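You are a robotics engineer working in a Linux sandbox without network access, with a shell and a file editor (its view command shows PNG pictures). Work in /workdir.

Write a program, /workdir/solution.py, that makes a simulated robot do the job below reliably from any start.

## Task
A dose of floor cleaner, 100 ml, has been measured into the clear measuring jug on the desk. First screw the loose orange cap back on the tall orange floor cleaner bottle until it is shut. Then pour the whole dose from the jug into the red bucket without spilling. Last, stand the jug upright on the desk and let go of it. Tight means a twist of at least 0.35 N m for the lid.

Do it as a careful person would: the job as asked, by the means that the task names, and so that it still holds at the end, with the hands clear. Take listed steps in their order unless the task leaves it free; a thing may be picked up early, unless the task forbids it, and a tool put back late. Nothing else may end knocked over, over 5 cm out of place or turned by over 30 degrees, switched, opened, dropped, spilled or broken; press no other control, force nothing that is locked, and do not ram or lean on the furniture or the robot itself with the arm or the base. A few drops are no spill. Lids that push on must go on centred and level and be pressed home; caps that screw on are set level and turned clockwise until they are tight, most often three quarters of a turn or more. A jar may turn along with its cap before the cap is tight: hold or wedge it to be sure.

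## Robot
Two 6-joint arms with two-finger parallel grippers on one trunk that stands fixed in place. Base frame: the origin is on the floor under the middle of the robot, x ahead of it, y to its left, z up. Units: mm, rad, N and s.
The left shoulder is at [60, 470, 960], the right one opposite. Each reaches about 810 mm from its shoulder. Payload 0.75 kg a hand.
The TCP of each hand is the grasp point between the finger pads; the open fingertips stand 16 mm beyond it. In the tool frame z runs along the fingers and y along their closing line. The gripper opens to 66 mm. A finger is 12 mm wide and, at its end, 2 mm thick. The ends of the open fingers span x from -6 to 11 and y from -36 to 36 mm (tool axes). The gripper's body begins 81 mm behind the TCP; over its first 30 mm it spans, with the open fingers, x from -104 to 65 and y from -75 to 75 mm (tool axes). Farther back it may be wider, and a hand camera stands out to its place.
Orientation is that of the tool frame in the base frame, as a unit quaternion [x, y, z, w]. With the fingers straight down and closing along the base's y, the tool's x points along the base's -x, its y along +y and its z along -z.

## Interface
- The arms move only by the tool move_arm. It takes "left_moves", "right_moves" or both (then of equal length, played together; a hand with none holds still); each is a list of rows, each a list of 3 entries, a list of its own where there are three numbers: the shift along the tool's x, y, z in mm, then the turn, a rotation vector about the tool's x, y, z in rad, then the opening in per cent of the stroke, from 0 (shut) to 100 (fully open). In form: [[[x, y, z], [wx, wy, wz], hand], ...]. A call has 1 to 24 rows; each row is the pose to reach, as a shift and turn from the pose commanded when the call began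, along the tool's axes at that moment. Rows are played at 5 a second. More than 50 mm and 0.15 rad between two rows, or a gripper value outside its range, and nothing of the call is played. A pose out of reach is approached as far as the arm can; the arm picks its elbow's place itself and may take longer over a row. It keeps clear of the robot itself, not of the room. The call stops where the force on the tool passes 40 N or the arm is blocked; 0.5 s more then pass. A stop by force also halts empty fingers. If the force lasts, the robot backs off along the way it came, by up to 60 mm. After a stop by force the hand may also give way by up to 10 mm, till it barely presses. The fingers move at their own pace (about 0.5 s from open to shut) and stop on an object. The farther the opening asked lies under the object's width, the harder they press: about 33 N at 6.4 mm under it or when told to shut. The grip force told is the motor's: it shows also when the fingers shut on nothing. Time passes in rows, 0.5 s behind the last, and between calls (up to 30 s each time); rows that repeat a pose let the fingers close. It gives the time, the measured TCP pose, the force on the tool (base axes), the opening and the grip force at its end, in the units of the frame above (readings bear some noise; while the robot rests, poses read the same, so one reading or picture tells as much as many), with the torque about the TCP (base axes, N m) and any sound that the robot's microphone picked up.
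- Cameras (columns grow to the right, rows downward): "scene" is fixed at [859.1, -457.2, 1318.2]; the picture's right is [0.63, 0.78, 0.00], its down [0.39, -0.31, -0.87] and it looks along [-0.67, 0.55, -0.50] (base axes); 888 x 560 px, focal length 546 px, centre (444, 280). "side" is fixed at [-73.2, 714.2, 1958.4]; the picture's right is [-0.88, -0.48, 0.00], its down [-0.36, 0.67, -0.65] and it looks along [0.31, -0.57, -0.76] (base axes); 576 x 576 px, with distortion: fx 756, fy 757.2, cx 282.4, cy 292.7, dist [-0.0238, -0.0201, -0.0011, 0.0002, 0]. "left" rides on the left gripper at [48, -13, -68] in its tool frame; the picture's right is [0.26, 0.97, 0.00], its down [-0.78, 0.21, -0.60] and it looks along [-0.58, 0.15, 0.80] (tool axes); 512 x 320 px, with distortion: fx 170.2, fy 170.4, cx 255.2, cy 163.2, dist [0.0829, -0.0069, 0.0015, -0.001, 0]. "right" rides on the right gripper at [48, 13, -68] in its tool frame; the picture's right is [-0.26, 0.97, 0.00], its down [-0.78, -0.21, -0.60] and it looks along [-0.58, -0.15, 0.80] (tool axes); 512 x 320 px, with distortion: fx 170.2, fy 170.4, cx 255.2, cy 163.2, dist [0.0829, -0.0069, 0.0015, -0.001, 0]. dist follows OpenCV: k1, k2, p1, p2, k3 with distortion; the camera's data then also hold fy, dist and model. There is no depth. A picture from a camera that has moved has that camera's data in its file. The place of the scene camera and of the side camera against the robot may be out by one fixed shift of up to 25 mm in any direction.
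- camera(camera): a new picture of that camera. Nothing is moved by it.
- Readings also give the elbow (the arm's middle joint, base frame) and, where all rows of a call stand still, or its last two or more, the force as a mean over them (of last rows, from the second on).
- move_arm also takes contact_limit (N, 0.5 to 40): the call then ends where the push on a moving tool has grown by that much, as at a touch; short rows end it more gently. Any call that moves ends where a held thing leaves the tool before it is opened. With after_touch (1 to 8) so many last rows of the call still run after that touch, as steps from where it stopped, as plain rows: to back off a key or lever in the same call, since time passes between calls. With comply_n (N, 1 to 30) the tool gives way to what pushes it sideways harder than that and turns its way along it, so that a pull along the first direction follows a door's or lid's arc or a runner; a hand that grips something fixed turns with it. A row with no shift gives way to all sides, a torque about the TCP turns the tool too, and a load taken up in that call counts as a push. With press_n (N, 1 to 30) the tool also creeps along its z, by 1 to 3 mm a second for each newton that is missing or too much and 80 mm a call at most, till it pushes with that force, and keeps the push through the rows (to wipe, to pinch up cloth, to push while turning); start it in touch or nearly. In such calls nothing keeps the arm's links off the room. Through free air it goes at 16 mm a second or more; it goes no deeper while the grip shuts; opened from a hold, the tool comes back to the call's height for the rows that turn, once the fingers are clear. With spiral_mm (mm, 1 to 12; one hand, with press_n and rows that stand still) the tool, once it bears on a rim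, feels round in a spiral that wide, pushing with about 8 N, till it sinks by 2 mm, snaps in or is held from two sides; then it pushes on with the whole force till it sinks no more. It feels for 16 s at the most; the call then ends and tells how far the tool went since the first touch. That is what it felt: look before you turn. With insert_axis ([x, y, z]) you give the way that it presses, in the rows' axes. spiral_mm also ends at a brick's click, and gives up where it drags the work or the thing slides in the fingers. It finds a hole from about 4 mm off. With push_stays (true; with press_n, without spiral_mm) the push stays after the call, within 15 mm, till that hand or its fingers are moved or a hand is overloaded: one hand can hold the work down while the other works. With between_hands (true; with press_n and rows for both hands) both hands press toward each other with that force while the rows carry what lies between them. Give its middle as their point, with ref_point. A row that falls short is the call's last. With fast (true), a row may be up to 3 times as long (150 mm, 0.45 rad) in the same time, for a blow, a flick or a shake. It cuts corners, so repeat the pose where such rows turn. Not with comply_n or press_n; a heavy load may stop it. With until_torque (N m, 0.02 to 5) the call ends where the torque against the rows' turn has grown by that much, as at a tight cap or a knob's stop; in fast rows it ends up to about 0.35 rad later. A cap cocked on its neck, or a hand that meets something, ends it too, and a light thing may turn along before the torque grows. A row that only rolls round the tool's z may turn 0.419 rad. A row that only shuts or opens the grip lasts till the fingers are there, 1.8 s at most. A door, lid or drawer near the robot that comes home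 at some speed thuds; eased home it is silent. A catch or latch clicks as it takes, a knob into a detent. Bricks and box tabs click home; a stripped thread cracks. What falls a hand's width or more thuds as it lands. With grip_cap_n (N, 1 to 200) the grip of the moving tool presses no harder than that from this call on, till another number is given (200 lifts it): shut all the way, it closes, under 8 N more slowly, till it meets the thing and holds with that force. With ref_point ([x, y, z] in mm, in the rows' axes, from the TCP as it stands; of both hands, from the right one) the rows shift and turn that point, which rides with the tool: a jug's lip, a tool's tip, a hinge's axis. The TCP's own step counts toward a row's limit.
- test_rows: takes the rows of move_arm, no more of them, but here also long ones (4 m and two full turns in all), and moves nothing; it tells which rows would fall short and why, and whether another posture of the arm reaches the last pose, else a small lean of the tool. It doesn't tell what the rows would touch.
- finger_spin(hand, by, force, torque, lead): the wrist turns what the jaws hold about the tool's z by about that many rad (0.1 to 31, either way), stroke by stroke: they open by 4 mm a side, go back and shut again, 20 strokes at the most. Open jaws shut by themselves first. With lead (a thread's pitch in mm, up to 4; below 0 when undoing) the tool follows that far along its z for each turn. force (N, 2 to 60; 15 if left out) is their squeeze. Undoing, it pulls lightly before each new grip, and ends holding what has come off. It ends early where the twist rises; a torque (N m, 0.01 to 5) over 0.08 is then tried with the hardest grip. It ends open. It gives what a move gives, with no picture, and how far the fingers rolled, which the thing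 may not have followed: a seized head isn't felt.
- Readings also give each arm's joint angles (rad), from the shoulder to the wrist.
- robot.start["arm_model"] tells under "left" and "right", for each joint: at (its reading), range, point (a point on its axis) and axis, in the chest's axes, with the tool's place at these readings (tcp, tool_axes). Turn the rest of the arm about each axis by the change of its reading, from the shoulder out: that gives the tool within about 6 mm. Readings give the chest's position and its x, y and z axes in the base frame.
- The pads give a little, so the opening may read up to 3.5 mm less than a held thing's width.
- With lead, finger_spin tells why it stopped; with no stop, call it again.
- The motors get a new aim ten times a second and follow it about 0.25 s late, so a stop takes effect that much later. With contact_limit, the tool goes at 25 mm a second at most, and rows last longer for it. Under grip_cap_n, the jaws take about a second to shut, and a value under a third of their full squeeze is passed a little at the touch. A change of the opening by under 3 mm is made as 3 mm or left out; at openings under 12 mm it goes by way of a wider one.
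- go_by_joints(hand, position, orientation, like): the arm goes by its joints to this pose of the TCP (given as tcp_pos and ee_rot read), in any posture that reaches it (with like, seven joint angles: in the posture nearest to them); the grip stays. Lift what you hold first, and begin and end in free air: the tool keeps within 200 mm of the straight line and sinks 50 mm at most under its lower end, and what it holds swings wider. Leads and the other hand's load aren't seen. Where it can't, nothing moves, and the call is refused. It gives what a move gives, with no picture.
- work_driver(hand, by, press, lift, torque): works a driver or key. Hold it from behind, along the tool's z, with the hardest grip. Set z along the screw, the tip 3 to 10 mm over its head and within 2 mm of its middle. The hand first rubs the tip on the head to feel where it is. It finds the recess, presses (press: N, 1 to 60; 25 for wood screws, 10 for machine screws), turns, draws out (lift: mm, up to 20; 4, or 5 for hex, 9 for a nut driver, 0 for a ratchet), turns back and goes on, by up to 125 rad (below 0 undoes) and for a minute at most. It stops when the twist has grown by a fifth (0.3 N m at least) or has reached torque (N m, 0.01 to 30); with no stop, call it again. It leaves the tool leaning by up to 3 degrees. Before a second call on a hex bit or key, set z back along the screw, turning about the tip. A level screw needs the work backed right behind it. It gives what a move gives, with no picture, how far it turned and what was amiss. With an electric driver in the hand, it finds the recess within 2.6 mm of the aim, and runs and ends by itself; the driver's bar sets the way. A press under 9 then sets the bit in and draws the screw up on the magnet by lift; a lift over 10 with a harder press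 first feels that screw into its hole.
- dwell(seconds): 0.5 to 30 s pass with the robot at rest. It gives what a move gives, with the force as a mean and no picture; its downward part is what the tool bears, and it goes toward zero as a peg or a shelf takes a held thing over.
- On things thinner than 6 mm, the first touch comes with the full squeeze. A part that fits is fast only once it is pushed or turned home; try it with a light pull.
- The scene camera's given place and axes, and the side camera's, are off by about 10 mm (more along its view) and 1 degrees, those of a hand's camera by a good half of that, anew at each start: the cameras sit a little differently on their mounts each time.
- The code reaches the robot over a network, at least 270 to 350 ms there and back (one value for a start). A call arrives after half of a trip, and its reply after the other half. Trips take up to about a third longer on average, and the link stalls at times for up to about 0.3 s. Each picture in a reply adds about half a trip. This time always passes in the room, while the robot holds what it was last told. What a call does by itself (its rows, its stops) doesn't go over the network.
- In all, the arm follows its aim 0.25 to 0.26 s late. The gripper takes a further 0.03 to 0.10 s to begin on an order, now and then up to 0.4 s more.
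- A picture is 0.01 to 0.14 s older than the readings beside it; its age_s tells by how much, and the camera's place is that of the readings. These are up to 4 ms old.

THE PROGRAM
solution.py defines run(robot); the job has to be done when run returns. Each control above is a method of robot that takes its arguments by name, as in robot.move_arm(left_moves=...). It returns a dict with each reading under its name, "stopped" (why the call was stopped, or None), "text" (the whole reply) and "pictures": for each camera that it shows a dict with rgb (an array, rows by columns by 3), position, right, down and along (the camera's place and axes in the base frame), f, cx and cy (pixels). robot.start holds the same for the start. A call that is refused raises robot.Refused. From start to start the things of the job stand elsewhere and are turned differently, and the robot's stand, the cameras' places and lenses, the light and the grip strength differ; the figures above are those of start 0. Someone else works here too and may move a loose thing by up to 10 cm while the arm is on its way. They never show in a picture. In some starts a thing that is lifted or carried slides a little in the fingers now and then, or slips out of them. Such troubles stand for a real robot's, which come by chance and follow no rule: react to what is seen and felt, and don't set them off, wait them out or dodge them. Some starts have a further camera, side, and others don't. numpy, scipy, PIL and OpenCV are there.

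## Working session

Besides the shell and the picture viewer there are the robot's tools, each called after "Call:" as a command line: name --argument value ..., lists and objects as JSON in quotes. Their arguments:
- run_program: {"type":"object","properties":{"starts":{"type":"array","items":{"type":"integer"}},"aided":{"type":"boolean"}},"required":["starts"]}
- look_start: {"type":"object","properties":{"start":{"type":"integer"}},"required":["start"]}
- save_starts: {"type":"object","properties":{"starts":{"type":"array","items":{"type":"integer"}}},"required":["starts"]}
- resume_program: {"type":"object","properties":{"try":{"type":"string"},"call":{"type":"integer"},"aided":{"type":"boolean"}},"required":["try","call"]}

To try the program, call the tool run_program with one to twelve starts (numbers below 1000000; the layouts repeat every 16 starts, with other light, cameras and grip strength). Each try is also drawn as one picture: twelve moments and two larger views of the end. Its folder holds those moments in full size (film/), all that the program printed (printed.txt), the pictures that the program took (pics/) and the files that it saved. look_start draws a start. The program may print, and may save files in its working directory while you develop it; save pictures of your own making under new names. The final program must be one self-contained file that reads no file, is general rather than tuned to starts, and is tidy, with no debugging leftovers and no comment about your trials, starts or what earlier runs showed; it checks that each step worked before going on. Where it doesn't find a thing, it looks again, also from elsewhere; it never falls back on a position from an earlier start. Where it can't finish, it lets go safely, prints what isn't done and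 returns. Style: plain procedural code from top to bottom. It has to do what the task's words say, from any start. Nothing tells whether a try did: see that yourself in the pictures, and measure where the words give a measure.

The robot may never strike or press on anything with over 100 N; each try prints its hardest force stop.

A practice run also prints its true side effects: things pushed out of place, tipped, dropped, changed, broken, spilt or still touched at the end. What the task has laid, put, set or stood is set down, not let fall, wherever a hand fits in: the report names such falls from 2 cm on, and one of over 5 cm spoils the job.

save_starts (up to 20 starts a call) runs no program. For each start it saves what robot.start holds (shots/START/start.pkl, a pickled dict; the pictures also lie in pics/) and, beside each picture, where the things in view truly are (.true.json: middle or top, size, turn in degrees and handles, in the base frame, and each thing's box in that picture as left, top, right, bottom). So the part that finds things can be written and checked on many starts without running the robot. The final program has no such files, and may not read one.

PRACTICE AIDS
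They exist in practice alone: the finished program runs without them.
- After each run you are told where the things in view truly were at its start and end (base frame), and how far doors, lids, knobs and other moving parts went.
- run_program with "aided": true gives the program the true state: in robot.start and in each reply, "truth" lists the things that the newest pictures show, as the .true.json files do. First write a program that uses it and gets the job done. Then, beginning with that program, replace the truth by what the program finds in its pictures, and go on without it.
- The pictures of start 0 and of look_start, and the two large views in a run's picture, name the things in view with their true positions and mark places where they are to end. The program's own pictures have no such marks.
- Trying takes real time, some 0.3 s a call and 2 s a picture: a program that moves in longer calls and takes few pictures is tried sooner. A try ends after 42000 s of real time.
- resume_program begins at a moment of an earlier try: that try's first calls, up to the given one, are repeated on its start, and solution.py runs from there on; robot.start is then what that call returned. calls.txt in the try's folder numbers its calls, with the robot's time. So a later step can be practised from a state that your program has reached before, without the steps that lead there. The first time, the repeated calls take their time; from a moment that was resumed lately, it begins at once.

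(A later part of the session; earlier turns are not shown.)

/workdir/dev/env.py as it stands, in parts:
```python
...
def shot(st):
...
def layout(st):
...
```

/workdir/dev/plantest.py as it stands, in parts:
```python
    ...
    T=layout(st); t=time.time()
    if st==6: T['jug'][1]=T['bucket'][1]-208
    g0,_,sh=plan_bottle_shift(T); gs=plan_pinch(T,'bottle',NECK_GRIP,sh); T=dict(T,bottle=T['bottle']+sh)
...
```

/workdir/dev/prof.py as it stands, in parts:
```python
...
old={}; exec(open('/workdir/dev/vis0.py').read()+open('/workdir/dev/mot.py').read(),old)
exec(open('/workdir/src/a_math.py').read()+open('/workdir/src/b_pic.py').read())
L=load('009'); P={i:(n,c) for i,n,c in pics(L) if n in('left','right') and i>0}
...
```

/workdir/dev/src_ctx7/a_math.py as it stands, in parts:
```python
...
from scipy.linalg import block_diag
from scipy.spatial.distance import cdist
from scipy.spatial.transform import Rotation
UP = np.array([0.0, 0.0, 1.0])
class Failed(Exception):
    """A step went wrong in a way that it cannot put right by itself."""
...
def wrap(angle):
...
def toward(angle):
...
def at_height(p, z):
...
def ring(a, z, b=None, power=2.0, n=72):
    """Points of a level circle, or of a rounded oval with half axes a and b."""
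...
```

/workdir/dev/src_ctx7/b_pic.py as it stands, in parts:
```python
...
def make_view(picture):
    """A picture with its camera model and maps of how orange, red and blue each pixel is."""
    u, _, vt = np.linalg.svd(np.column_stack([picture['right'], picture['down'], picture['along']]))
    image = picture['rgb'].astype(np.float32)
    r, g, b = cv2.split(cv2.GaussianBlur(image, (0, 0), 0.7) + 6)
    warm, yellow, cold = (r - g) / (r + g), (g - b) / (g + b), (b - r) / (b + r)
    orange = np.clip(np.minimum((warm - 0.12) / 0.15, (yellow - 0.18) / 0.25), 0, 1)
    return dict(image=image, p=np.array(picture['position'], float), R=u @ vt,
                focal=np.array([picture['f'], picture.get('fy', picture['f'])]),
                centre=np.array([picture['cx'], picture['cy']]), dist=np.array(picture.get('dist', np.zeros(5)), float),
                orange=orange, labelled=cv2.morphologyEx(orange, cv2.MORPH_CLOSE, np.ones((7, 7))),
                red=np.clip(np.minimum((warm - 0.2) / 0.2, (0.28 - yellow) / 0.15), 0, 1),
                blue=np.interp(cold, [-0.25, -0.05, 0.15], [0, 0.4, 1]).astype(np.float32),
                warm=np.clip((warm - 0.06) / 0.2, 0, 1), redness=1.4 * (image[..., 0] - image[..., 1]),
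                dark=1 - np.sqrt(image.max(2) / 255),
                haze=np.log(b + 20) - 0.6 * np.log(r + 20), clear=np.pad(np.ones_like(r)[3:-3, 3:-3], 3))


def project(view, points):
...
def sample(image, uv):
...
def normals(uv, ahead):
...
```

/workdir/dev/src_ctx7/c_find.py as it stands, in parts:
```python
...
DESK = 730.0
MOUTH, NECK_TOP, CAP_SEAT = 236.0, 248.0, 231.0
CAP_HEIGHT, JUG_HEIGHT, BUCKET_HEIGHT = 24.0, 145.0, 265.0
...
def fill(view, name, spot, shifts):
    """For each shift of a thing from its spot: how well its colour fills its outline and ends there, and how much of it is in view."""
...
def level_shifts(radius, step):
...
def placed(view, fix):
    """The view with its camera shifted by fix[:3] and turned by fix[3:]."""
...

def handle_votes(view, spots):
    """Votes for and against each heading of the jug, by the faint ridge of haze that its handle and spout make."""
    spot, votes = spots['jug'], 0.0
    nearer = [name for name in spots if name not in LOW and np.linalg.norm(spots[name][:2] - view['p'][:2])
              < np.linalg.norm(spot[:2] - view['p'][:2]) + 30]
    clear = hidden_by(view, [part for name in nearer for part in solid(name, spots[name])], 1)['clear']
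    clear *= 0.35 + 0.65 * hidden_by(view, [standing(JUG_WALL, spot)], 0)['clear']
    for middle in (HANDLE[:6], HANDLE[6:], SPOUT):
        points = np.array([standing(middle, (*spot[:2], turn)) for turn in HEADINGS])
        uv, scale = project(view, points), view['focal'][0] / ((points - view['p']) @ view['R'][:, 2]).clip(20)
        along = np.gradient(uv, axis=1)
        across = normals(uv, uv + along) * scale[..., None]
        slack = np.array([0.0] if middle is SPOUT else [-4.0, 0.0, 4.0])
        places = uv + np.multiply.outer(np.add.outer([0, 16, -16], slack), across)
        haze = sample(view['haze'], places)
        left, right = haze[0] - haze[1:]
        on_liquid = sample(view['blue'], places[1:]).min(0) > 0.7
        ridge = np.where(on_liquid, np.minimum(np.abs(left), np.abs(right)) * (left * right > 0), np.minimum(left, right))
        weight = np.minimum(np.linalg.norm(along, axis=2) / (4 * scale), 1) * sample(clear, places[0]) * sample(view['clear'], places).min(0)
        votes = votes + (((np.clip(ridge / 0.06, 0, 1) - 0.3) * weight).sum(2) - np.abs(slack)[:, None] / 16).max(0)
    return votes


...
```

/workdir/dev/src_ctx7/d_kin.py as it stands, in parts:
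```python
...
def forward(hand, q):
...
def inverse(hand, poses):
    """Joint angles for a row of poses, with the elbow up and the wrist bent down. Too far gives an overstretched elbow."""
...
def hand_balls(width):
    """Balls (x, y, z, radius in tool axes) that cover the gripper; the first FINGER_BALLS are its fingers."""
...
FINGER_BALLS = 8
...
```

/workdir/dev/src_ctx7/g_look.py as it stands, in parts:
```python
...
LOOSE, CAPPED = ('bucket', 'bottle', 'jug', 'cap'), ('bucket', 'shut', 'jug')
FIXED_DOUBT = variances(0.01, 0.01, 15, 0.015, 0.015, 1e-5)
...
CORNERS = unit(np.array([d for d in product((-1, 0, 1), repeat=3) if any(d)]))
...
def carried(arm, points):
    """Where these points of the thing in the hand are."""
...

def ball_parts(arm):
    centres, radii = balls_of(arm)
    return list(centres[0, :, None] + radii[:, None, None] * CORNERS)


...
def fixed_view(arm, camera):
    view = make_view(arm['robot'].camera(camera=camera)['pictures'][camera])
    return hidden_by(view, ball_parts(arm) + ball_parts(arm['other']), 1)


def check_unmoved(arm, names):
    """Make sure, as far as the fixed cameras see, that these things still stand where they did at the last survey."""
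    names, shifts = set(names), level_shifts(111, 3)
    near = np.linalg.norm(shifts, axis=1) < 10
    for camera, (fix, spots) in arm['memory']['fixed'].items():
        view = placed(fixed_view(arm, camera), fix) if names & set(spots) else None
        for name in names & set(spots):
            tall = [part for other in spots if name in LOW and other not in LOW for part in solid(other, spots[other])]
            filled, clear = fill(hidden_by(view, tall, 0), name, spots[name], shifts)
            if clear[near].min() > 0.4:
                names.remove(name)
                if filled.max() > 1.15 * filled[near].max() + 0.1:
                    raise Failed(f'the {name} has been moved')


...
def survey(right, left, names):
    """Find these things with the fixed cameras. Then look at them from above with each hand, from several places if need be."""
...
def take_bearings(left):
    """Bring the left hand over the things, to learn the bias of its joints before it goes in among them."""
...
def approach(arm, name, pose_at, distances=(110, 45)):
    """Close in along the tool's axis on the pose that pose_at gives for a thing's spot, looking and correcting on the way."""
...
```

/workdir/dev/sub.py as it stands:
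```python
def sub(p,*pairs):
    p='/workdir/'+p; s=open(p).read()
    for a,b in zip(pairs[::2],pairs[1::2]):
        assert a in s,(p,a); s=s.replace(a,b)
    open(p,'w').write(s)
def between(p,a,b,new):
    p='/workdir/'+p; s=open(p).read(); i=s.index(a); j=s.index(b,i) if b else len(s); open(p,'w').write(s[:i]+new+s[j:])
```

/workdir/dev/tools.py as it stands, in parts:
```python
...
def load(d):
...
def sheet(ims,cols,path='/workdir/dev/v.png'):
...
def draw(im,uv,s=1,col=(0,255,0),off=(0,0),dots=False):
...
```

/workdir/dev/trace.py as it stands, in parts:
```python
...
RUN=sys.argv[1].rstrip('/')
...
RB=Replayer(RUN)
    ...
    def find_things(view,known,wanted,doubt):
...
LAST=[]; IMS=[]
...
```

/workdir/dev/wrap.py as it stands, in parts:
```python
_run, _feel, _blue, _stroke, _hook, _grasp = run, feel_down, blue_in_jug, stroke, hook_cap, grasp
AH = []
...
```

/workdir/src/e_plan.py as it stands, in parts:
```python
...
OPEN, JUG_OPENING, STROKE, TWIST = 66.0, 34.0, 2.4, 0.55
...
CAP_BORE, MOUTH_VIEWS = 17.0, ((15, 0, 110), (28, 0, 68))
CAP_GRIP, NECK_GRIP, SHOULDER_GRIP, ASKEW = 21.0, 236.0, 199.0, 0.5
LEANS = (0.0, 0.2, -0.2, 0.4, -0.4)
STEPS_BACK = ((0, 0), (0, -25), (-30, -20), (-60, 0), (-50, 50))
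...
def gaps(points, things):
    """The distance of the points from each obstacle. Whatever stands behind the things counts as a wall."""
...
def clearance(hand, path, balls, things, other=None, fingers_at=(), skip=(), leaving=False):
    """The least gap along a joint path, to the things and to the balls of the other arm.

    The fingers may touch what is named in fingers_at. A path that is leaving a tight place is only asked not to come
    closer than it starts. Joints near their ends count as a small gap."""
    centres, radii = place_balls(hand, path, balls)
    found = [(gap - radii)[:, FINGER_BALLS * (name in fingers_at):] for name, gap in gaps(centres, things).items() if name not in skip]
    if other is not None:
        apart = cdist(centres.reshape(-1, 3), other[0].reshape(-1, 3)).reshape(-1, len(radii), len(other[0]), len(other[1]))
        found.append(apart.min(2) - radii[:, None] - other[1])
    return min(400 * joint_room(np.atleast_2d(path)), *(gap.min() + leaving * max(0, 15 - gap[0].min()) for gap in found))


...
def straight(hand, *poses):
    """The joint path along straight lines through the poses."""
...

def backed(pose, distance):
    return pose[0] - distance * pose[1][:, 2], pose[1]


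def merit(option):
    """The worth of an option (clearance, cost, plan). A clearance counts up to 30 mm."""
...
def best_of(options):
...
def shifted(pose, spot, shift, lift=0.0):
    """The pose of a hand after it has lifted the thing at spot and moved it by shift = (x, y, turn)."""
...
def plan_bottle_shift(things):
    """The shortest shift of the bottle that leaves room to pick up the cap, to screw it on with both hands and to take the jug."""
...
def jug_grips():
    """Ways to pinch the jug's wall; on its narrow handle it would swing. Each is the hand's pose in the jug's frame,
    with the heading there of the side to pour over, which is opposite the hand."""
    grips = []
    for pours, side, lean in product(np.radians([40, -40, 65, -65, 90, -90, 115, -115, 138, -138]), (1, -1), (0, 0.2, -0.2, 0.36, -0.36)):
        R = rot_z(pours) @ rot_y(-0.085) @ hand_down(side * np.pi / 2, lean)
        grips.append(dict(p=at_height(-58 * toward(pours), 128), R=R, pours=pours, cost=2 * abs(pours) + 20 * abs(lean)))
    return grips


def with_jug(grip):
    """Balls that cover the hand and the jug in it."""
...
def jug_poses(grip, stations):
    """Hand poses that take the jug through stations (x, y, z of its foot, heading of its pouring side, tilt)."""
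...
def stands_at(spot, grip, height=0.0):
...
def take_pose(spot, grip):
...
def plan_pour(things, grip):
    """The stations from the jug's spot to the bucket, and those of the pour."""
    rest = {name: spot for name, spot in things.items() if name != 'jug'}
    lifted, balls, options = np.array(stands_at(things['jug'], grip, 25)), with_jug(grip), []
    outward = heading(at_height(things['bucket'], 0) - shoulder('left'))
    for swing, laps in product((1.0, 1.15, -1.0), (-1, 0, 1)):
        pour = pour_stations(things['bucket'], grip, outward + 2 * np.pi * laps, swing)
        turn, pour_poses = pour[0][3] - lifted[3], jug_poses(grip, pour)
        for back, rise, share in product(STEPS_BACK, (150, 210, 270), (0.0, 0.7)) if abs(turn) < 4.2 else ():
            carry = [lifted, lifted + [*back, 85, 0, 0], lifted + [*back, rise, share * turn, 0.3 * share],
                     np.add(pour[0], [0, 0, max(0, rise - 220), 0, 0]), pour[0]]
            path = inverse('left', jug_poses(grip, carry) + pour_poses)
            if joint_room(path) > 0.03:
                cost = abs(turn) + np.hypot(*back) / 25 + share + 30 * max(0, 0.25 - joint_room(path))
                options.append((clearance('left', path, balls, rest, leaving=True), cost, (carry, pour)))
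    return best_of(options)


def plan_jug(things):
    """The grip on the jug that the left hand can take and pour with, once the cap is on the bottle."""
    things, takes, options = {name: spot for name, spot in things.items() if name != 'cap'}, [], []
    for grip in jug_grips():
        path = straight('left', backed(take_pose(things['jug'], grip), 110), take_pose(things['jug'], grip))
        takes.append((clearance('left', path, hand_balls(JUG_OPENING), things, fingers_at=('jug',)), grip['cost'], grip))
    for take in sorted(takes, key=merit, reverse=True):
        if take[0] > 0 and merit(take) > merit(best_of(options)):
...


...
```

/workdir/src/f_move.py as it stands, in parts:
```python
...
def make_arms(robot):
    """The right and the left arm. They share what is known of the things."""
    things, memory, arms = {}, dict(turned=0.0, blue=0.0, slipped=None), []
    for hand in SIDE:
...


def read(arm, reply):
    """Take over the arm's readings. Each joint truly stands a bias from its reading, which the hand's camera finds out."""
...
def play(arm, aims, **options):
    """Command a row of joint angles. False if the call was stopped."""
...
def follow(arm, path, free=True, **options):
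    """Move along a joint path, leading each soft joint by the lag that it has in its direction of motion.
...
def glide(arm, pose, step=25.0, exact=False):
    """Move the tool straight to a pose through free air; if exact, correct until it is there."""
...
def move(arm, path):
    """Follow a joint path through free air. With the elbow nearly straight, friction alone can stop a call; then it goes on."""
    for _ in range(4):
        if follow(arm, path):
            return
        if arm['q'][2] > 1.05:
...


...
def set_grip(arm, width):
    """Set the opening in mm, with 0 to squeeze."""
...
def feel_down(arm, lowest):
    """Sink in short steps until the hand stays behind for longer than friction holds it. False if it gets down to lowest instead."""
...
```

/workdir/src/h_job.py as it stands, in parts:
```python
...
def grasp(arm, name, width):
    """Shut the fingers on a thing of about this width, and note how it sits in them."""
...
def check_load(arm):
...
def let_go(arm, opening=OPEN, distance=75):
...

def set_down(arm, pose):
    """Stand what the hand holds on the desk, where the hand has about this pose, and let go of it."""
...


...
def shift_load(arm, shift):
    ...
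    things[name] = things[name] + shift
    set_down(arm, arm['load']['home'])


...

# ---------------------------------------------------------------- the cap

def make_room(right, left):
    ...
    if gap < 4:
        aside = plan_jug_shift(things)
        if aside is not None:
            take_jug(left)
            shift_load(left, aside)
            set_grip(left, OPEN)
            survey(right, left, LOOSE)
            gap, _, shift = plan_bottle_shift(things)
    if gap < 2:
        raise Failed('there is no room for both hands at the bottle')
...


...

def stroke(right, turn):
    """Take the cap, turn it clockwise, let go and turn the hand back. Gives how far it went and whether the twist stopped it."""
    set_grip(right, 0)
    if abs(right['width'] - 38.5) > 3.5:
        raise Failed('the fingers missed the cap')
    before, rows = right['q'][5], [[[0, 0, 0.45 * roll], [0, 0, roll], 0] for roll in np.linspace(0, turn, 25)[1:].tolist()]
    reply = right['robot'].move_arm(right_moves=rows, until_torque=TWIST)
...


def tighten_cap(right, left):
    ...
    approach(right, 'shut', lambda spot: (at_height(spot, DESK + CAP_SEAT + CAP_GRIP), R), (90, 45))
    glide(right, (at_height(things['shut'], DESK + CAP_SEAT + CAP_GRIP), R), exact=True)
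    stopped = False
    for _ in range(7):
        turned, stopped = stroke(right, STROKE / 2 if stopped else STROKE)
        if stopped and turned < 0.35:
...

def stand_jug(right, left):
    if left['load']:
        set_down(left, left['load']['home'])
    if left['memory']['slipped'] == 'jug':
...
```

View /workdir/dev/v.png

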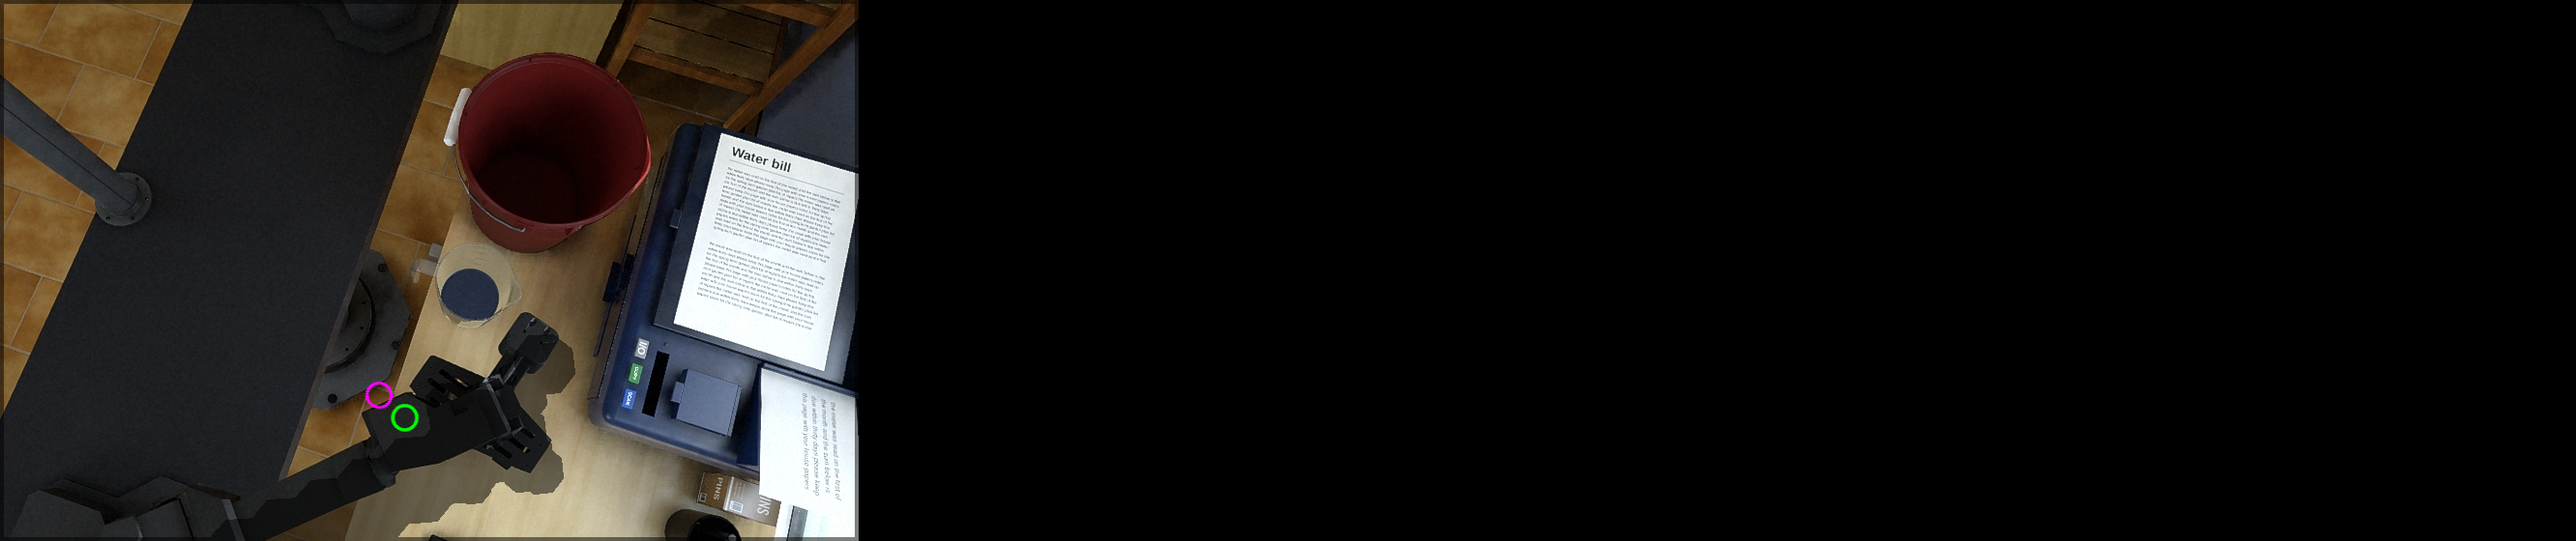

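```bash
cd /workdir && cat > /tmp/h.py <<'E'
_b=blue_in_jug; _t=take_jug; _hv=hand_view; G=[]; OUT=[]
def take_jug(left):
    global plan_jug
    _p=plan_jug
    def plan_jug(t): r=_p(t); G[:]=[r[2]]; return r
    try: return _t(left)
    finally: plan_jug=_p
def hand_view(a): v=_hv(a); LAST[:]=[v]; return v
def blue_in_jug(left):
    r=_b(left); v=LAST[0]; g=G[0]
    # camera in the jug's nominal frame
    R=g['R']@left['R'].T
    pickle.dump(dict(run=RUN,n=RB.n,image=v['image'].astype(np.uint8),clear=v['clear']>.5,p=g['p']+R@(v['p']-left['p']),R=R@v['R'],focal=v['focal'],centre=v['centre'],dist=v['dist'],pours=g['pours']),open('/workdir/dev/rims/%s_%d.pkl'%(RUN.split('/')[-1],RB.n),'wb')); return r
E
mkdir -p dev/rims; for r in runs/035_start{0,6,10,12,13,14,25} runs/034_start{2,7,11}; do python3 dev/trace.py $r "exec(open('/tmp/h.py').read())" >/dev/null & [ $(jobs -r | wc -l) -ge 2 ] && wait -n; done; wait; ls dev/rims | wc -l
cat > /tmp/t.py <<'E'
exec(open('/workdir/dev/env.py').read())
out=[]
for st in range(16):
    S,T=shot(st); T=layout(st)
    for cam in ('scene','side'):
        if cam in S['pictures']:
            v=make_view(S['pictures'][cam]); f,_,sp=find_things(v,{},LOOSE,FIXED_DOUBT)
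            out.append('%d%s '%(st,cam[1])+' '.join('%s%.2f'%(n[:2],fill(placed(v,f),n,sp[n],level_shifts(3,3))[0].max()) for n in sp))
print('; '.join(out))
E
python3 /tmp/t.py
```

```text
19
0c bu0.78 bo0.87 ju0.51 ca0.96; 0i bu0.45 bo0.81 ju0.40 ca0.82; 1c bu0.86 bo0.76 ju0.78 ca0.90; 1i bu0.85 bo0.66 ju0.38; 2c bu0.81 bo0.87 ju0.76 ca0.95; 2i bu0.43 bo0.80 ju0.51 ca0.51; 3c bu0.73 bo0.83 ju0.82 ca0.99; 3i bu0.64 bo0.85 ju0.47 ca0.51; 4c bu0.74 bo0.82 ju0.50 ca0.93; 4i bu0.81 bo0.92 ca0.94; 5c bu0.92 bo0.98 ju0.90 ca0.96; 5i bu0.64 bo0.57 ju0.45; 6c bu0.87 bo0.88 ju0.85 ca0.88; 6i bu0.64 bo0.78 ju0.41 ca0.76; 7c bu0.76 bo0.96 ju0.84 ca0.94; 7i bu0.62 bo0.88 ca0.91; 8c bu0.76 bo0.68 ju0.83 ca0.91; 8i bu0.71 bo0.87 ca0.96; 9c bu0.72 bo0.67 ju0.40 ca0.70; 9i bu0.36 bo0.78 ca0.67; 10c bu0.84 bo0.79 ju0.51 ca0.94; 10i bo0.86 ju0.54 ca0.48; 11c bu0.88 bo0.88 ju0.85 ca0.99; 11i bo0.77 ju0.51 ca0.58; 12c bu0.74 bo0.88 ju0.44 ca0.76; 12i bu0.59 bo0.91 ju0.38 ca0.59; 13c bu0.83 bo0.85 ju0.86 ca0.88; 13i bu0.70 bo0.88 ju0.25 ca0.90; 14c bu0.70 bo0.97 ju0.82 ca0.96; 14i bu0.84 bo0.68 ju0.40 ca0.44; 15c bu0.83 bo0.96 ju0.73 ca0.99; 15i bu0.84 bo0.83 ju0.40 ca0.65
```

```bash
cd /workdir && cat > dev/rimtest.py <<'E'
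exec(open('/workdir/dev/env.py').read())
def scores(view):
    slides=np.arange(-10,46,1.0); best=[]
    rim=ring(58.5,JUG_HEIGHT,n=240)
    for dx,dy in product((-3,0,3),repeat=2):
        pts=rim+np.column_stack([np.full(len(slides),dx),np.full(len(slides),dy),-slides])[:,None]
        uv=project(view,pts); along=np.gradient(uv,axis=1); normal=normals(uv,uv+along)
        length=np.minimum(np.linalg.norm(along,axis=2),6)*sample(view['clear'],uv)
        line=[sample(view['grey'],uv+d*normal) for d in (-2,0,2)]
        ridge=np.abs(2*line[1]-line[0]-line[2])
        ridge=cv2.blur(2*line[1]-line[0]-line[2],(5,1)); ridge=np.minimum(np.abs(ridge),.15)
        best.append((ridge*length).sum(1)/np.maximum(length.sum(1),200))
    best=np.array(best); k=np.unravel_index(best.argmax(),best.shape)
    return slides,best.max(0),list(product((-3,0,3),repeat=2))[k[0]]
ims=[]
for f in sorted(glob.glob('/workdir/dev/rims/%s.pkl'%(sys.argv[1] if len(sys.argv)>1 else '*'))):
    v=pickle.load(open(f,'rb')); v['clear']=v['clear'].astype(np.float32); v['grey']=np.log(cv2.GaussianBlur(v['image'].astype(np.float32).mean(2),(0,0),.8)+25)
    s,sc,d=scores(v); k=sc.argmax()
    print(f.split('/')[-1][:-4],s[k],d,'%.3f next %.3f med %.3f'%(sc[k],sc[np.abs(s-s[k])>7].max(),np.median(sc)))
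    im=v['image'].copy(); draw(im,project(v,ring(58.5,JUG_HEIGHT-s[k],n=120)+[*d,0]),1,dots=True); ims.append(im)
sheet(ims[-12:],3)
E
python3 dev/rimtest.py
```

```text
034_start11_152 0.0 (3, 3) 0.056 next 0.042 med 0.025
034_start11_168 13.0 (3, -3) 0.056 next 0.037 med 0.019
034_start2_394 13.0 (0, 3) 0.051 next 0.043 med 0.030
034_start2_410 3.0 (3, -3) 0.042 next 0.039 med 0.023
034_start7_197 -1.0 (3, 0) 0.046 next 0.031 med 0.023
034_start7_213 -1.0 (3, 3) 0.042 next 0.027 med 0.019
035_start0_199 1.0 (-3, -3) 0.069 next 0.050 med 0.026
035_start0_215 -2.0 (0, 0) 0.126 next 0.035 med 0.021
035_start10_216 10.0 (0, 3) 0.069 next 0.053 med 0.032
035_start10_232 18.0 (-3, 3) 0.064 next 0.045 med 0.029
035_start12_194 -6.0 (3, -3) 0.055 next 0.046 med 0.022
035_start12_210 8.0 (-3, 3) 0.056 next 0.036 med 0.025
035_start13_222 -1.0 (-3, 3) 0.067 next 0.037 med 0.021
035_start13_238 0.0 (-3, 3) 0.078 next 0.035 med 0.018
035_start14_202 3.0 (-3, 3) 0.064 next 0.052 med 0.025
035_start25_194 2.0 (-3, 3) 0.078 next 0.064 med 0.025
035_start25_210 5.0 (-3, 3) 0.064 next 0.051 med 0.024
035_start6_209 0.0 (3, 3) 0.114 next 0.059 med 0.030
035_start6_225 0.0 (3, 3) 0.073 next 0.054 med 0.030
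```

View /workdir/dev/v.png

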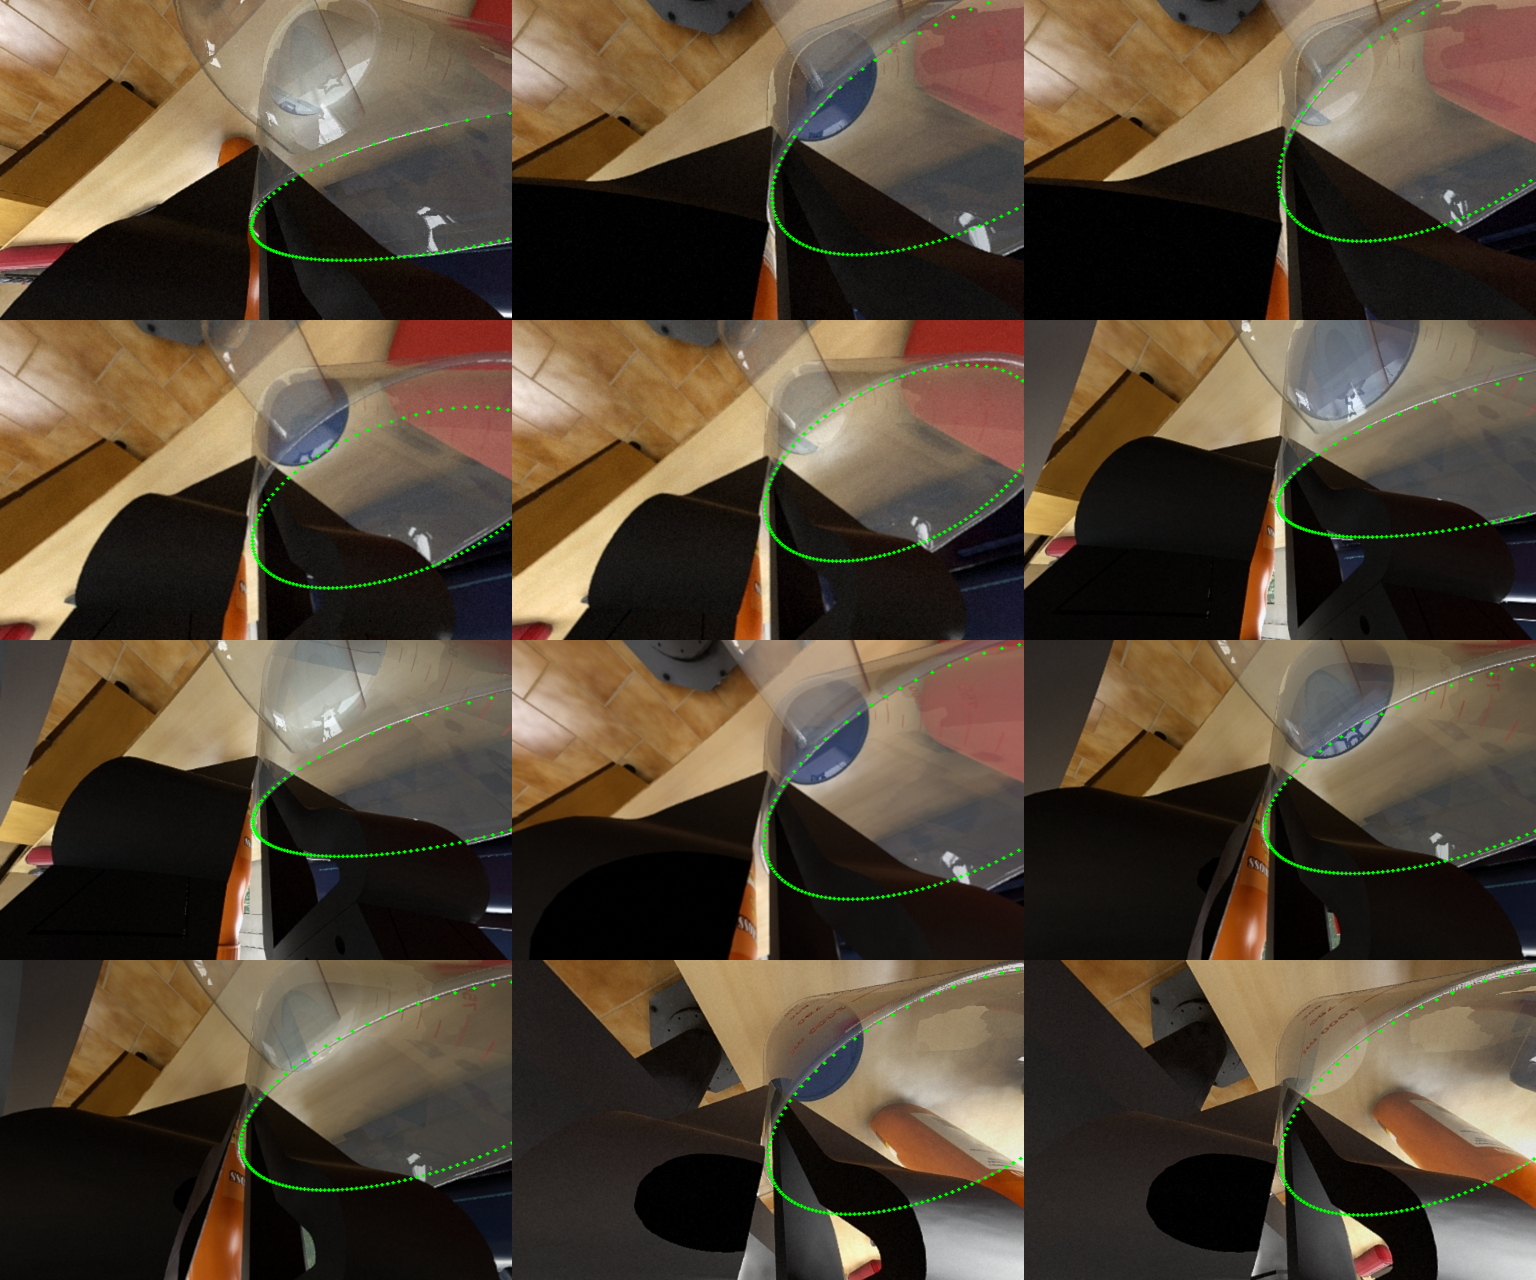

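```bash
cd /workdir && cat > dev/rimtest.py <<'E'
exec(open('/workdir/dev/env.py').read())
def scores(view,off,rad,mode):
    slides=np.arange(-10,46,1.0)
    rim=ring(rad,JUG_HEIGHT,n=240)+off
    pts=rim-slides[:,None,None]*UP
    uv=project(view,pts); along=np.gradient(uv,axis=1); normal=normals(uv,uv+along)
    length=np.minimum(np.linalg.norm(along,axis=2),6)*sample(view['clear'],uv)
    t=np.arange(-8,8.1,1)
    prof=sample(view['grey'],uv+t[:,None,None,None]*normal)
    k=np.ones(mode)/mode
    from scipy.ndimage import uniform_filter1d
    prof=uniform_filter1d(prof,mode,axis=2,mode='wrap')
    ridge=np.abs(2*prof[2:-2]-prof[:-4]-prof[4:])
    ridge=np.sqrt(np.minimum(ridge[3:-3].max(0),.2))
    return slides,(ridge*length).sum(1)/np.maximum(length.sum(1),200)
V=[]
for f in sorted(glob.glob('/workdir/dev/rims/%s.pkl'%(sys.argv[1] if len(sys.argv)>1 else '*'))):
    v=pickle.load(open(f,'rb')); v['clear']=v['clear'].astype(np.float32); v['grey']=np.log(cv2.GaussianBlur(v['image'].astype(np.float32).mean(2),(0,0),.8)+25); V.append(v)
print(' '*12,' '.join('%7s'%(v['run'].split('start')[1]) for v in V))
for tang,inw,rad,mode in ((4,2.5,57,5),(4,2.5,57,11),(4,1,57,11),(4,1,58.5,11),(2,1,57,11),(6,1,57,11),(4,0,57,11)):
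    o=[]
    for v in V:
        x=np.cross(UP,toward(v['pours'])); x*=np.sign(x@(v['p']+58*toward(v['pours'])))
        s,sc=scores(v,tang*x-inw*toward(v['pours']),rad,mode); k=sc.argmax(); o.append('%3d/%3d'%(s[k],100*sc[k]/sc[np.abs(s-s[k])>8].max()))
    print('%-12s'%str((tang,inw,rad,mode)).replace(' ','')[1:-1],' '.join(o))
E
python3 dev/rimtest.py
```

```text
                  11      11       2       2       7       7       0       0      10      10      12      12      13      13      14      25      25       6       6
4,2.5,57,5     0/126  11/127   8/124   3/114   0/123  -1/131   1/189  -4/219   6/142  14/139  -2/133   3/128   0/180   1/163   3/124   2/152   6/127  -1/150  -1/142
4,2.5,57,11    0/152  11/142   9/114   0/117   0/130  -1/139   1/197  -5/247   6/150  13/134  -2/147   3/136  -1/191   1/167   4/123   1/159   0/128  -1/175  -1/153
4,1,57,11      1/139  12/135   9/113   1/125  -1/125   1/130   2/180  -4/253   8/163  13/119   2/102   3/127   1/188   2/174   5/118  -1/127   7/119   0/159   1/145
4,1,58.5,11    1/150  10/138   7/130   3/137   1/142   2/145   1/222  -5/238   5/140  16/145  -1/129   5/172   0/202   0/181  -1/140   2/179   3/159   0/199   0/164
2,1,57,11      2/136  11/168  11/105   2/120   0/121   0/114   5/110  -3/251  10/152  14/115  -7/108   4/114   2/161   2/145   7/101  -1/118  10/100   6/137   0/122
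6,1,57,11      1/161  11/134   8/113   2/135   1/143   1/143   1/220  -5/237   7/152  15/145  -1/130   5/174  -1/214   1/197   2/137   2/205   3/174  -1/196   0/158
4,0,57,11      2/127  12/131  10/103   2/131   1/123   0/125   4/126  -3/251   9/149  14/115 -10/100   4/113   2/204   2/183   7/113  -2/100   8/121   2/145   2/149
```

```bash
cd /workdir && python3 - <<'E'
exec(open('dev/sub.py').read())
sub('src/a_math.py',"from scipy.spatial.distance","from scipy.ndimage import uniform_filter1d\nfrom scipy.spatial.distance")
sub('src/b_pic.py',"dark=1 - np.sqrt(image.max(2) / 255),","dark=1 - np.sqrt(image.max(2) / 255), grey=np.log(r + g + b + 57),")
sub('src/c_find.py',"def handle_votes",'''def find_slide(view, rim, way):
    """How far a clear rim, seen from close by as a thin line, has slid along the way from where these points have it."""
    slides = np.arange(-12.0, 46.0)
    uv = project(view, rim + slides[:, None, None] * way)
    along = np.gradient(uv, axis=1)
    length = np.minimum(np.linalg.norm(along, axis=2), 6) * sample(view['clear'], uv)
    across = np.multiply.outer(np.arange(-5, 6), normals(uv, uv + along))
    profile = uniform_filter1d(sample(view['grey'], uv + across), 11, axis=2, mode='wrap')
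    ridge = np.abs(2 * profile[2:-2] - profile[:-4] - profile[4:]).max(0).clip(0, 0.2)
    return slides[((np.sqrt(ridge) * length).sum(1) / length.sum(1).clip(200)).argmax()]


def handle_votes''')
sub('src/e_plan.py',"[40, -40, 65, -65, 90, -90, 115, -115, 138, -138]","[46, -46, 68, -68, 90, -90, 112, -112, 132, -132]",
"p=at_height(-58 * toward(pours), 128), R=R,","p=at_height(-55.5 * toward(pours), JUG_GRIP) - 5 * R[:, 0], R=R,",
"CAP_GRIP, NECK_GRIP, SHOULDER_GRIP, ASKEW = 21.0, 236.0, 199.0, 0.5","CAP_GRIP, NECK_GRIP, SHOULDER_GRIP, JUG_GRIP, ASKEW = 21.0, 236.0, 199.0, 108.0, 0.5\nHOVER = dict(cap=18.0, bottle=18.0, jug=38.0)  # the heights from which things are felt down on to the desk",
"stands_at(things['jug'], grip, 25)","stands_at(things['jug'], grip, HOVER['jug'])",
"product(STEPS_BACK, (150, 210, 270), (0.0, 0.7))","product(STEPS_BACK, (140, 200, 260), (0.0, 0.7))","[*back, 85, 0, 0]","[*back, 72, 0, 0]","rise - 220","rise - 210")
between('src/e_plan.py','def plan_jug(things)',None,'''def jug_takes(things):
    """The grips that the left hand has room to take, best first."""
    options = []
    for grip in jug_grips():
        path = straight('left', backed(take_pose(things['jug'], grip), 110), take_pose(things['jug'], grip))
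        options.append((clearance('left', path, hand_balls(JUG_OPENING), things, fingers_at=('jug',)), grip['cost'], grip))
    return sorted((option for option in options if option[0] > 0), key=merit, reverse=True)


def plan_jug(things):
    """The grip on the jug that the left hand can take and pour with, once the cap is on the bottle."""
    things, options = without(things, 'cap'), []
    for gap, cost, grip in jug_takes(things):
        if merit((gap, cost)) > merit(best_of(options)):
            options.append((min(gap, plan_pour(things, grip)[0]), cost, grip))
    return best_of(options)


def plan_jug_shift(things):
    """A grip with a shift that takes the jug away from the bottle and the cap, but no nearer to the desk's edge."""
    spot, options = things['jug'], []
    for (gap, cost, grip), x, y in product(jug_takes(things)[:12], (0, 20, 40), range(-120, 121, 20)):
        shift, take = np.array([x, y, 0.0]), take_pose(spot, grip)
        there = shifted(take, spot, shift)
        way = straight('left', *(shifted(take, spot, share * shift, HOVER['jug']) for share in (0, 1)), there, backed(there, 75))
        gap = min(gap, clearance('left', way, with_jug(grip), without(things, 'jug'), skip=('desk',), leaving=True) - 4)
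        apart = min(np.linalg.norm((spot + shift - things[name])[:2]) for name in ('bottle', 'cap'))
        options.append((min(gap, 12), cost / 4 - apart / 4, dict(grip, shift=shift)))
    for option in sorted(options, key=merit, reverse=True)[:30]:
        if plan_jug(dict(things, jug=spot + option[2]['shift']))[0] > 6:
            return option
    return best_of([])


''')
sub('src/e_plan.py',"def backed(",'''def without(things, name):
    return {other: spot for other, spot in things.items() if other != name}


def backed(''',"    rest = {name: spot for name, spot in things.items() if name != 'jug'}\n","","clearance('left', path, balls, rest, leaving=True)","clearance('left', path, balls, without(things, 'jug'), leaving=True)")
sub('src/g_look.py',"def ball_parts(arm):","def ball_parts(arm, margin=0.0):","radii[:, None, None] * CORNERS","(radii[:, None, None] + margin) * CORNERS",
"ball_parts(arm) + ball_parts(arm['other']), 1)","ball_parts(arm, 8) + ball_parts(arm['other'], 8), 1)",
"if filled.max() > 1.15 * filled[near].max() + 0.1:\n","if filled.max() > max(1.15 * filled[near].max() + 0.1, 0.4) and arm['memory']['moved'].count(name) < 2:\n                    arm['memory']['moved'].append(name)\n")
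sub('src/f_move.py',"blue=0.0, slipped=None)","blue=0.0, slipped=None, moved=[])")
between('src/h_job.py','def set_down','# ---------------------------------------------------------------- the cap','''def set_down(arm):
    """Stand what the hand holds on the desk by touch, as it may have slid in the fingers, and let go of it."""
    load, (p, R) = arm['load'], arm['load']['home']
    glide(arm, (p + HOVER[load['name']] * UP, R), step=10, exact=True)
    glide(arm, (p + (HOVER[load['name']] - 5) * UP, R), step=2)
    feel_down(arm, p[2] - 12)
    let_go(arm, load['opening'])


def retrace(arm):
    """Bring what the hand holds back the way it came, to just above where it stood."""
    load = arm['load']
    way = [q for q in load['trail'][::-1] if np.linalg.norm(forward(arm['hand'], q)[0] - load['home'][0]) > HOVER[load['name']]]
    done = not way or follow(arm, way)
    load['trail'] = [] if done else way[np.linalg.norm(np.array(way) - arm['q'], axis=1).argmin():][::-1]
    if not done:
        raise Failed(f"the {arm['hand']} arm was stopped on its way back")


def shift_load(arm, shift):
    """Carry what the hand has just taken a little way over the desk, and stand it there."""
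    things, name, home = arm['things'], arm['load']['name'], arm['load']['home']
    glide(arm, (home[0] + HOVER[name] * UP, home[1]), step=4, exact=True)
    glide(arm, shifted(home, things[name], shift, HOVER[name]), step=6)
    check_load(arm)
    arm['load'].update(home=shifted(home, things[name], shift), trail=[])
    things[name] = things[name] + shift
    set_down(arm)


def take_jug(left, plan):
    """Take the jug with the grip that the plan gives for the things, and give that grip."""
    take_bearings(left)
    gap, _, grip = plan(left['things'])
    if gap < 0:
        raise Failed('there is no room to take the jug')
    set_grip(left, JUG_OPENING)
    approach(left, 'jug', lambda spot: take_pose(spot, grip))
    grasp(left, 'jug', 5)
    left['load'].update(p=-grip['p'] @ grip['R'], R=grip['R'].T)
    return grip


''')
sub('src/h_job.py','''        aside = plan_jug_shift(things)
        if aside is not None:
            take_jug(left)
            shift_load(left, aside)
            set_grip(left, OPEN)
            survey(right, left, LOOSE)
            gap, _, shift = plan_bottle_shift(things)
''','''        shift_load(left, take_jug(left, plan_jug_shift)['shift'])
        set_grip(left, OPEN)
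        survey(right, left, LOOSE)
        gap, _, shift = plan_bottle_shift(things)
''',"set_down(left, left['load']['home'])","set_down(left)","set_down(arm, arm['load']['home'])","set_down(arm)",
"def stroke(right, turn):","def stroke(right, rest, turn):",
"    before, rows = right['q'][5]","    play(right, [np.r_[(rest + (right['lag_up'] + right['lag_down']) / 2)[:5], right['aim'][5]]])\n    before, rows = right['q'][5]",
'''Gives how far it went and whether the twist stopped it."""''','''Gives how far it went and whether the twist stopped it.

    Turning shakes the other joints loose from their friction, so they are first aimed at the posture rest."""''',
'''    glide(right, (at_height(things['shut'], DESK + CAP_SEAT + CAP_GRIP), R), exact=True)
    stopped = False''','''    p = at_height(things['shut'], DESK + CAP_SEAT + CAP_GRIP)
    glide(right, (p, R), exact=True)
    rest, stopped = inverse('right', [(p - 3 * UP, right['R'])])[0], False''',"stroke(right, STROKE / 2","stroke(right, rest, STROKE / 2","for _ in range(4):\n            try:\n                step","for _ in range(5):\n            try:\n                step")
between('src/h_job.py','def blue_in_jug','def stand_jug','''def check_jug(left):
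    """Look at the jug in the hand. Gives how far it has slid down in the fingers and how blue its floor is."""
    check_load(left)
    view, down = hand_view(left), -left['R'] @ left['load']['R'] @ UP
    slide = find_slide(view, carried(left, ring(58, JUG_HEIGHT, n=240)), down)
    uv = project(view, carried(left, np.vstack([ring(radius, 8 - slide, n=radius) for radius in (10, 20, 30, 38)])))
    return slide, np.average(sample(view['blue'], uv), weights=sample(view['clear'], uv) + 1e-6)


def pour_dose(right, left):
    things, memory = left['things'], left['memory']
    survey(right, left, CAPPED)
    grip = take_jug(left, plan_jug)
    gap, _, stations = plan_pour(things, grip)
    if gap < 0:
        raise Failed('there is no room to carry the jug to the bucket')
    carry, pour = stations
    memory['blue'] = max(memory['blue'], check_jug(left)[1])
    glide(left, jug_poses(grip, carry[:1])[0], step=4)
    for part, step in ((carry[:3], 12), (carry[2:], 16), (pour[:2], 16), (pour[1:], 6)):
        check_unmoved(left, ['bucket'])
        slide = check_jug(left)[0]
        if slide > 26:
            raise Failed('the jug has slid too far in the fingers')
        poses = jug_poses(dict(grip, p=grip['p'] + max(slide, 0) * UP), part)
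        move(left, inverse('left', line([(left['p'], left['R']), *poses[1:]], step, step / 280))[1:])
    left['robot'].dwell(seconds=4)
    retrace(left)
    if check_jug(left)[1] > memory['blue'] - 0.08:
        raise Failed('the jug is not empty')


''')
sub('dev/wrap.py',"blue_in_jug, stroke","check_jug, stroke","def blue_in_jug(left):\n    b = _blue(left); print(' blue %.2f' % b, end=';')","def check_jug(left):\n    b = _blue(left); print(' %d/%.2f' % b, end='')","def stroke(right, turn):\n    r = _stroke(right, turn)","def stroke(right, rest, turn):\n    r = _stroke(right, rest, turn)")
sub('dev/plantest.py',"if st==6: T['jug'][1]=T['bucket'][1]-208","if st==6: r=plan_jug_shift(T); print(r[0],r[2]['shift'],r[2]['pours'],time.time()-t); T['jug']+=r[2]['shift']")
E
python3 dev/plantest.py | cut -c1-44,95-
```

```text
 0 room 2 cap 31 lean  0.0 sh [ 0  0 31] pind 0.0 | pours 46 R20 -0.20 gap 2 29 room 0.40 30.4s
 1 room 2 cap 19 lean -0.4 sh [ 11 -28  -2]  mid 0.0 | pours 68 R20 -0.20 gap 2 21 room 0.33 20.4s
 2 room 2 cap 18 lean -0.4 sh [-11 -28   0] id 0.0 | pours -112 R20 -0.20 gap 2 15 room 0.26 10.0s
 3 room 2 cap 35 lean  0.2 sh [0 0 0] pinch 0.0 | pours 46 R20 -0.20 gap 2 21 room 0.42 37.7s
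 4 room 2 cap 31 lean -0.4 sh [-11 -11  22]  mid 0.0 | pours 46 R20 -0.00 gap 5 26 room 0.17 16.5s
 5 room 2 cap 29 lean  0.2 sh [0 0 0] pinch .0 | pours -132 R20 -0.20 gap 2 2 room 0.25 36.0sTraceback (most recent call last):
  File "/workdir/dev/plantest.py", line 5, in <module>
    if st==6: r=plan_jug_shift(T); print(r[0],r[2]['shift'],r[2]['pours'],time.time()-t); T['jug']+=r[2]['shift']
                                              ~~~~^^^^^^^^^
TypeError: 'NoneType' object is not subscriptable
```

```bash
cd /workdir && python3 - <<'E'
exec(open('dev/sub.py').read())
sub('src/e_plan.py',"    found = [(gap - radii)[:, FINGER_BALLS * (name in fingers_at):] for name, gap in gaps(centres, things).items() if name not in skip]",
"    touching = {name: FINGER_BALLS + 4 * (name == 'jug') for name in fingers_at}\n    found = [(gap - radii)[:, touching.get(name, 0):] for name, gap in gaps(centres, things).items() if name not in skip]",
"The fingers may touch what is named in fingers_at. A path that is leaving a tight place is only asked not to come\n    closer than it starts.",
"The fingers may touch what is named in fingers_at, and go right into the jug. A path that is leaving a tight place is\n    only asked not to come closer than it starts.")
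E
python3 dev/plantest.py | cut -c1-44,95-
```

```text
 0 room 17 cap 31 lean  0.0 sh [ 0  0 31] piid 0.0 | pours 46 R20 -0.20 gap 20 29 room 0.40 1.2s
 1 room 11 cap 24 lean -0.2 sh [0 0 0] pinch0.0 | pours -46 R20 0.20 gap 11 15 room 0.12 1.2s
 2 room 10 cap 18 lean -0.4 sh [ -3 -45 -10]3 mid 0.0 | pours -112 R20 -0.20 gap 19 28 room 0.30 7.5s
 3 room 16 cap 35 lean  0.2 sh [0 0 0] pinch 0.0 | pours 68 R20 -0.20 gap 16 23 room 0.28 1.5s
 4 room 16 cap 22 lean -0.4 sh [-21 -21  12]3 mid 0.0 | pours 46 R20 -0.00 gap 26 26 room 0.17 4.1s
 5 room 12 cap 29 lean  0.2 sh [0 0 0] pinch0.0 | pours -112 R20 -0.35 gap 12 12 room 0.29 1.4s
8.588902919491886 [ 0. 80.  0.] -0.802851455
 6 room 16 cap 26 lean  0.0 sh [-21 -21  27]0 mid 0.0 | pours -46 R20 0.20 gap 22 22 room 0.11 11.7s
 7 room 13 cap 35 lean  0.2 sh [0 0 0] pinch0.0 | pours -112 R20 -0.20 gap 18 24 room 0.43 1.9s
 8 room 21 cap 27 lean  0.2 sh [  0   0 -89]3 mid 0.0 | pours 46 R20 -0.00 gap 27 30 room 0.41 1.4s
 9 room 17 cap 21 lean  0.0 sh [38 23 82] piid 0.0 | pours 68 R20 -0.35 gap 17 20 room 0.13 16.9s
10 room 20 cap 33 lean  0.2 sh [ 0  0 81] piid 0.0 | pours 46 R20 -0.20 gap 20 26 room 0.21 1.5s
11 room 21 cap 28 lean  0.4 sh [-30   0  73]3 mid 0.0 | pours -132 R20 0.20 gap 21 21 room 0.06 12.2s
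12 room 18 cap 33 lean  0.2 sh [-30   0  77]0 mid 0.0 | pours 46 R20 -0.20 gap 20 23 room 0.11 3.1s
13 room 16 cap 17 lean  0.0 sh [  0   0 -69]3 mid 0.0 | pours 68 R20 -0.35 gap 16 16 room 0.23 1.6s
14 room 16 cap 31 lean  0.2 sh [-11 -11  21]3 mid 0.0 | pours 90 R20 -0.00 gap 27 35 room 0.20 4.4s
15 room 20 cap 22 lean  0.4 sh [ 15   0 -86]3 mid 0.0 | pours 46 R20 -0.20 gap 20 26 room 0.21 5.5s
```

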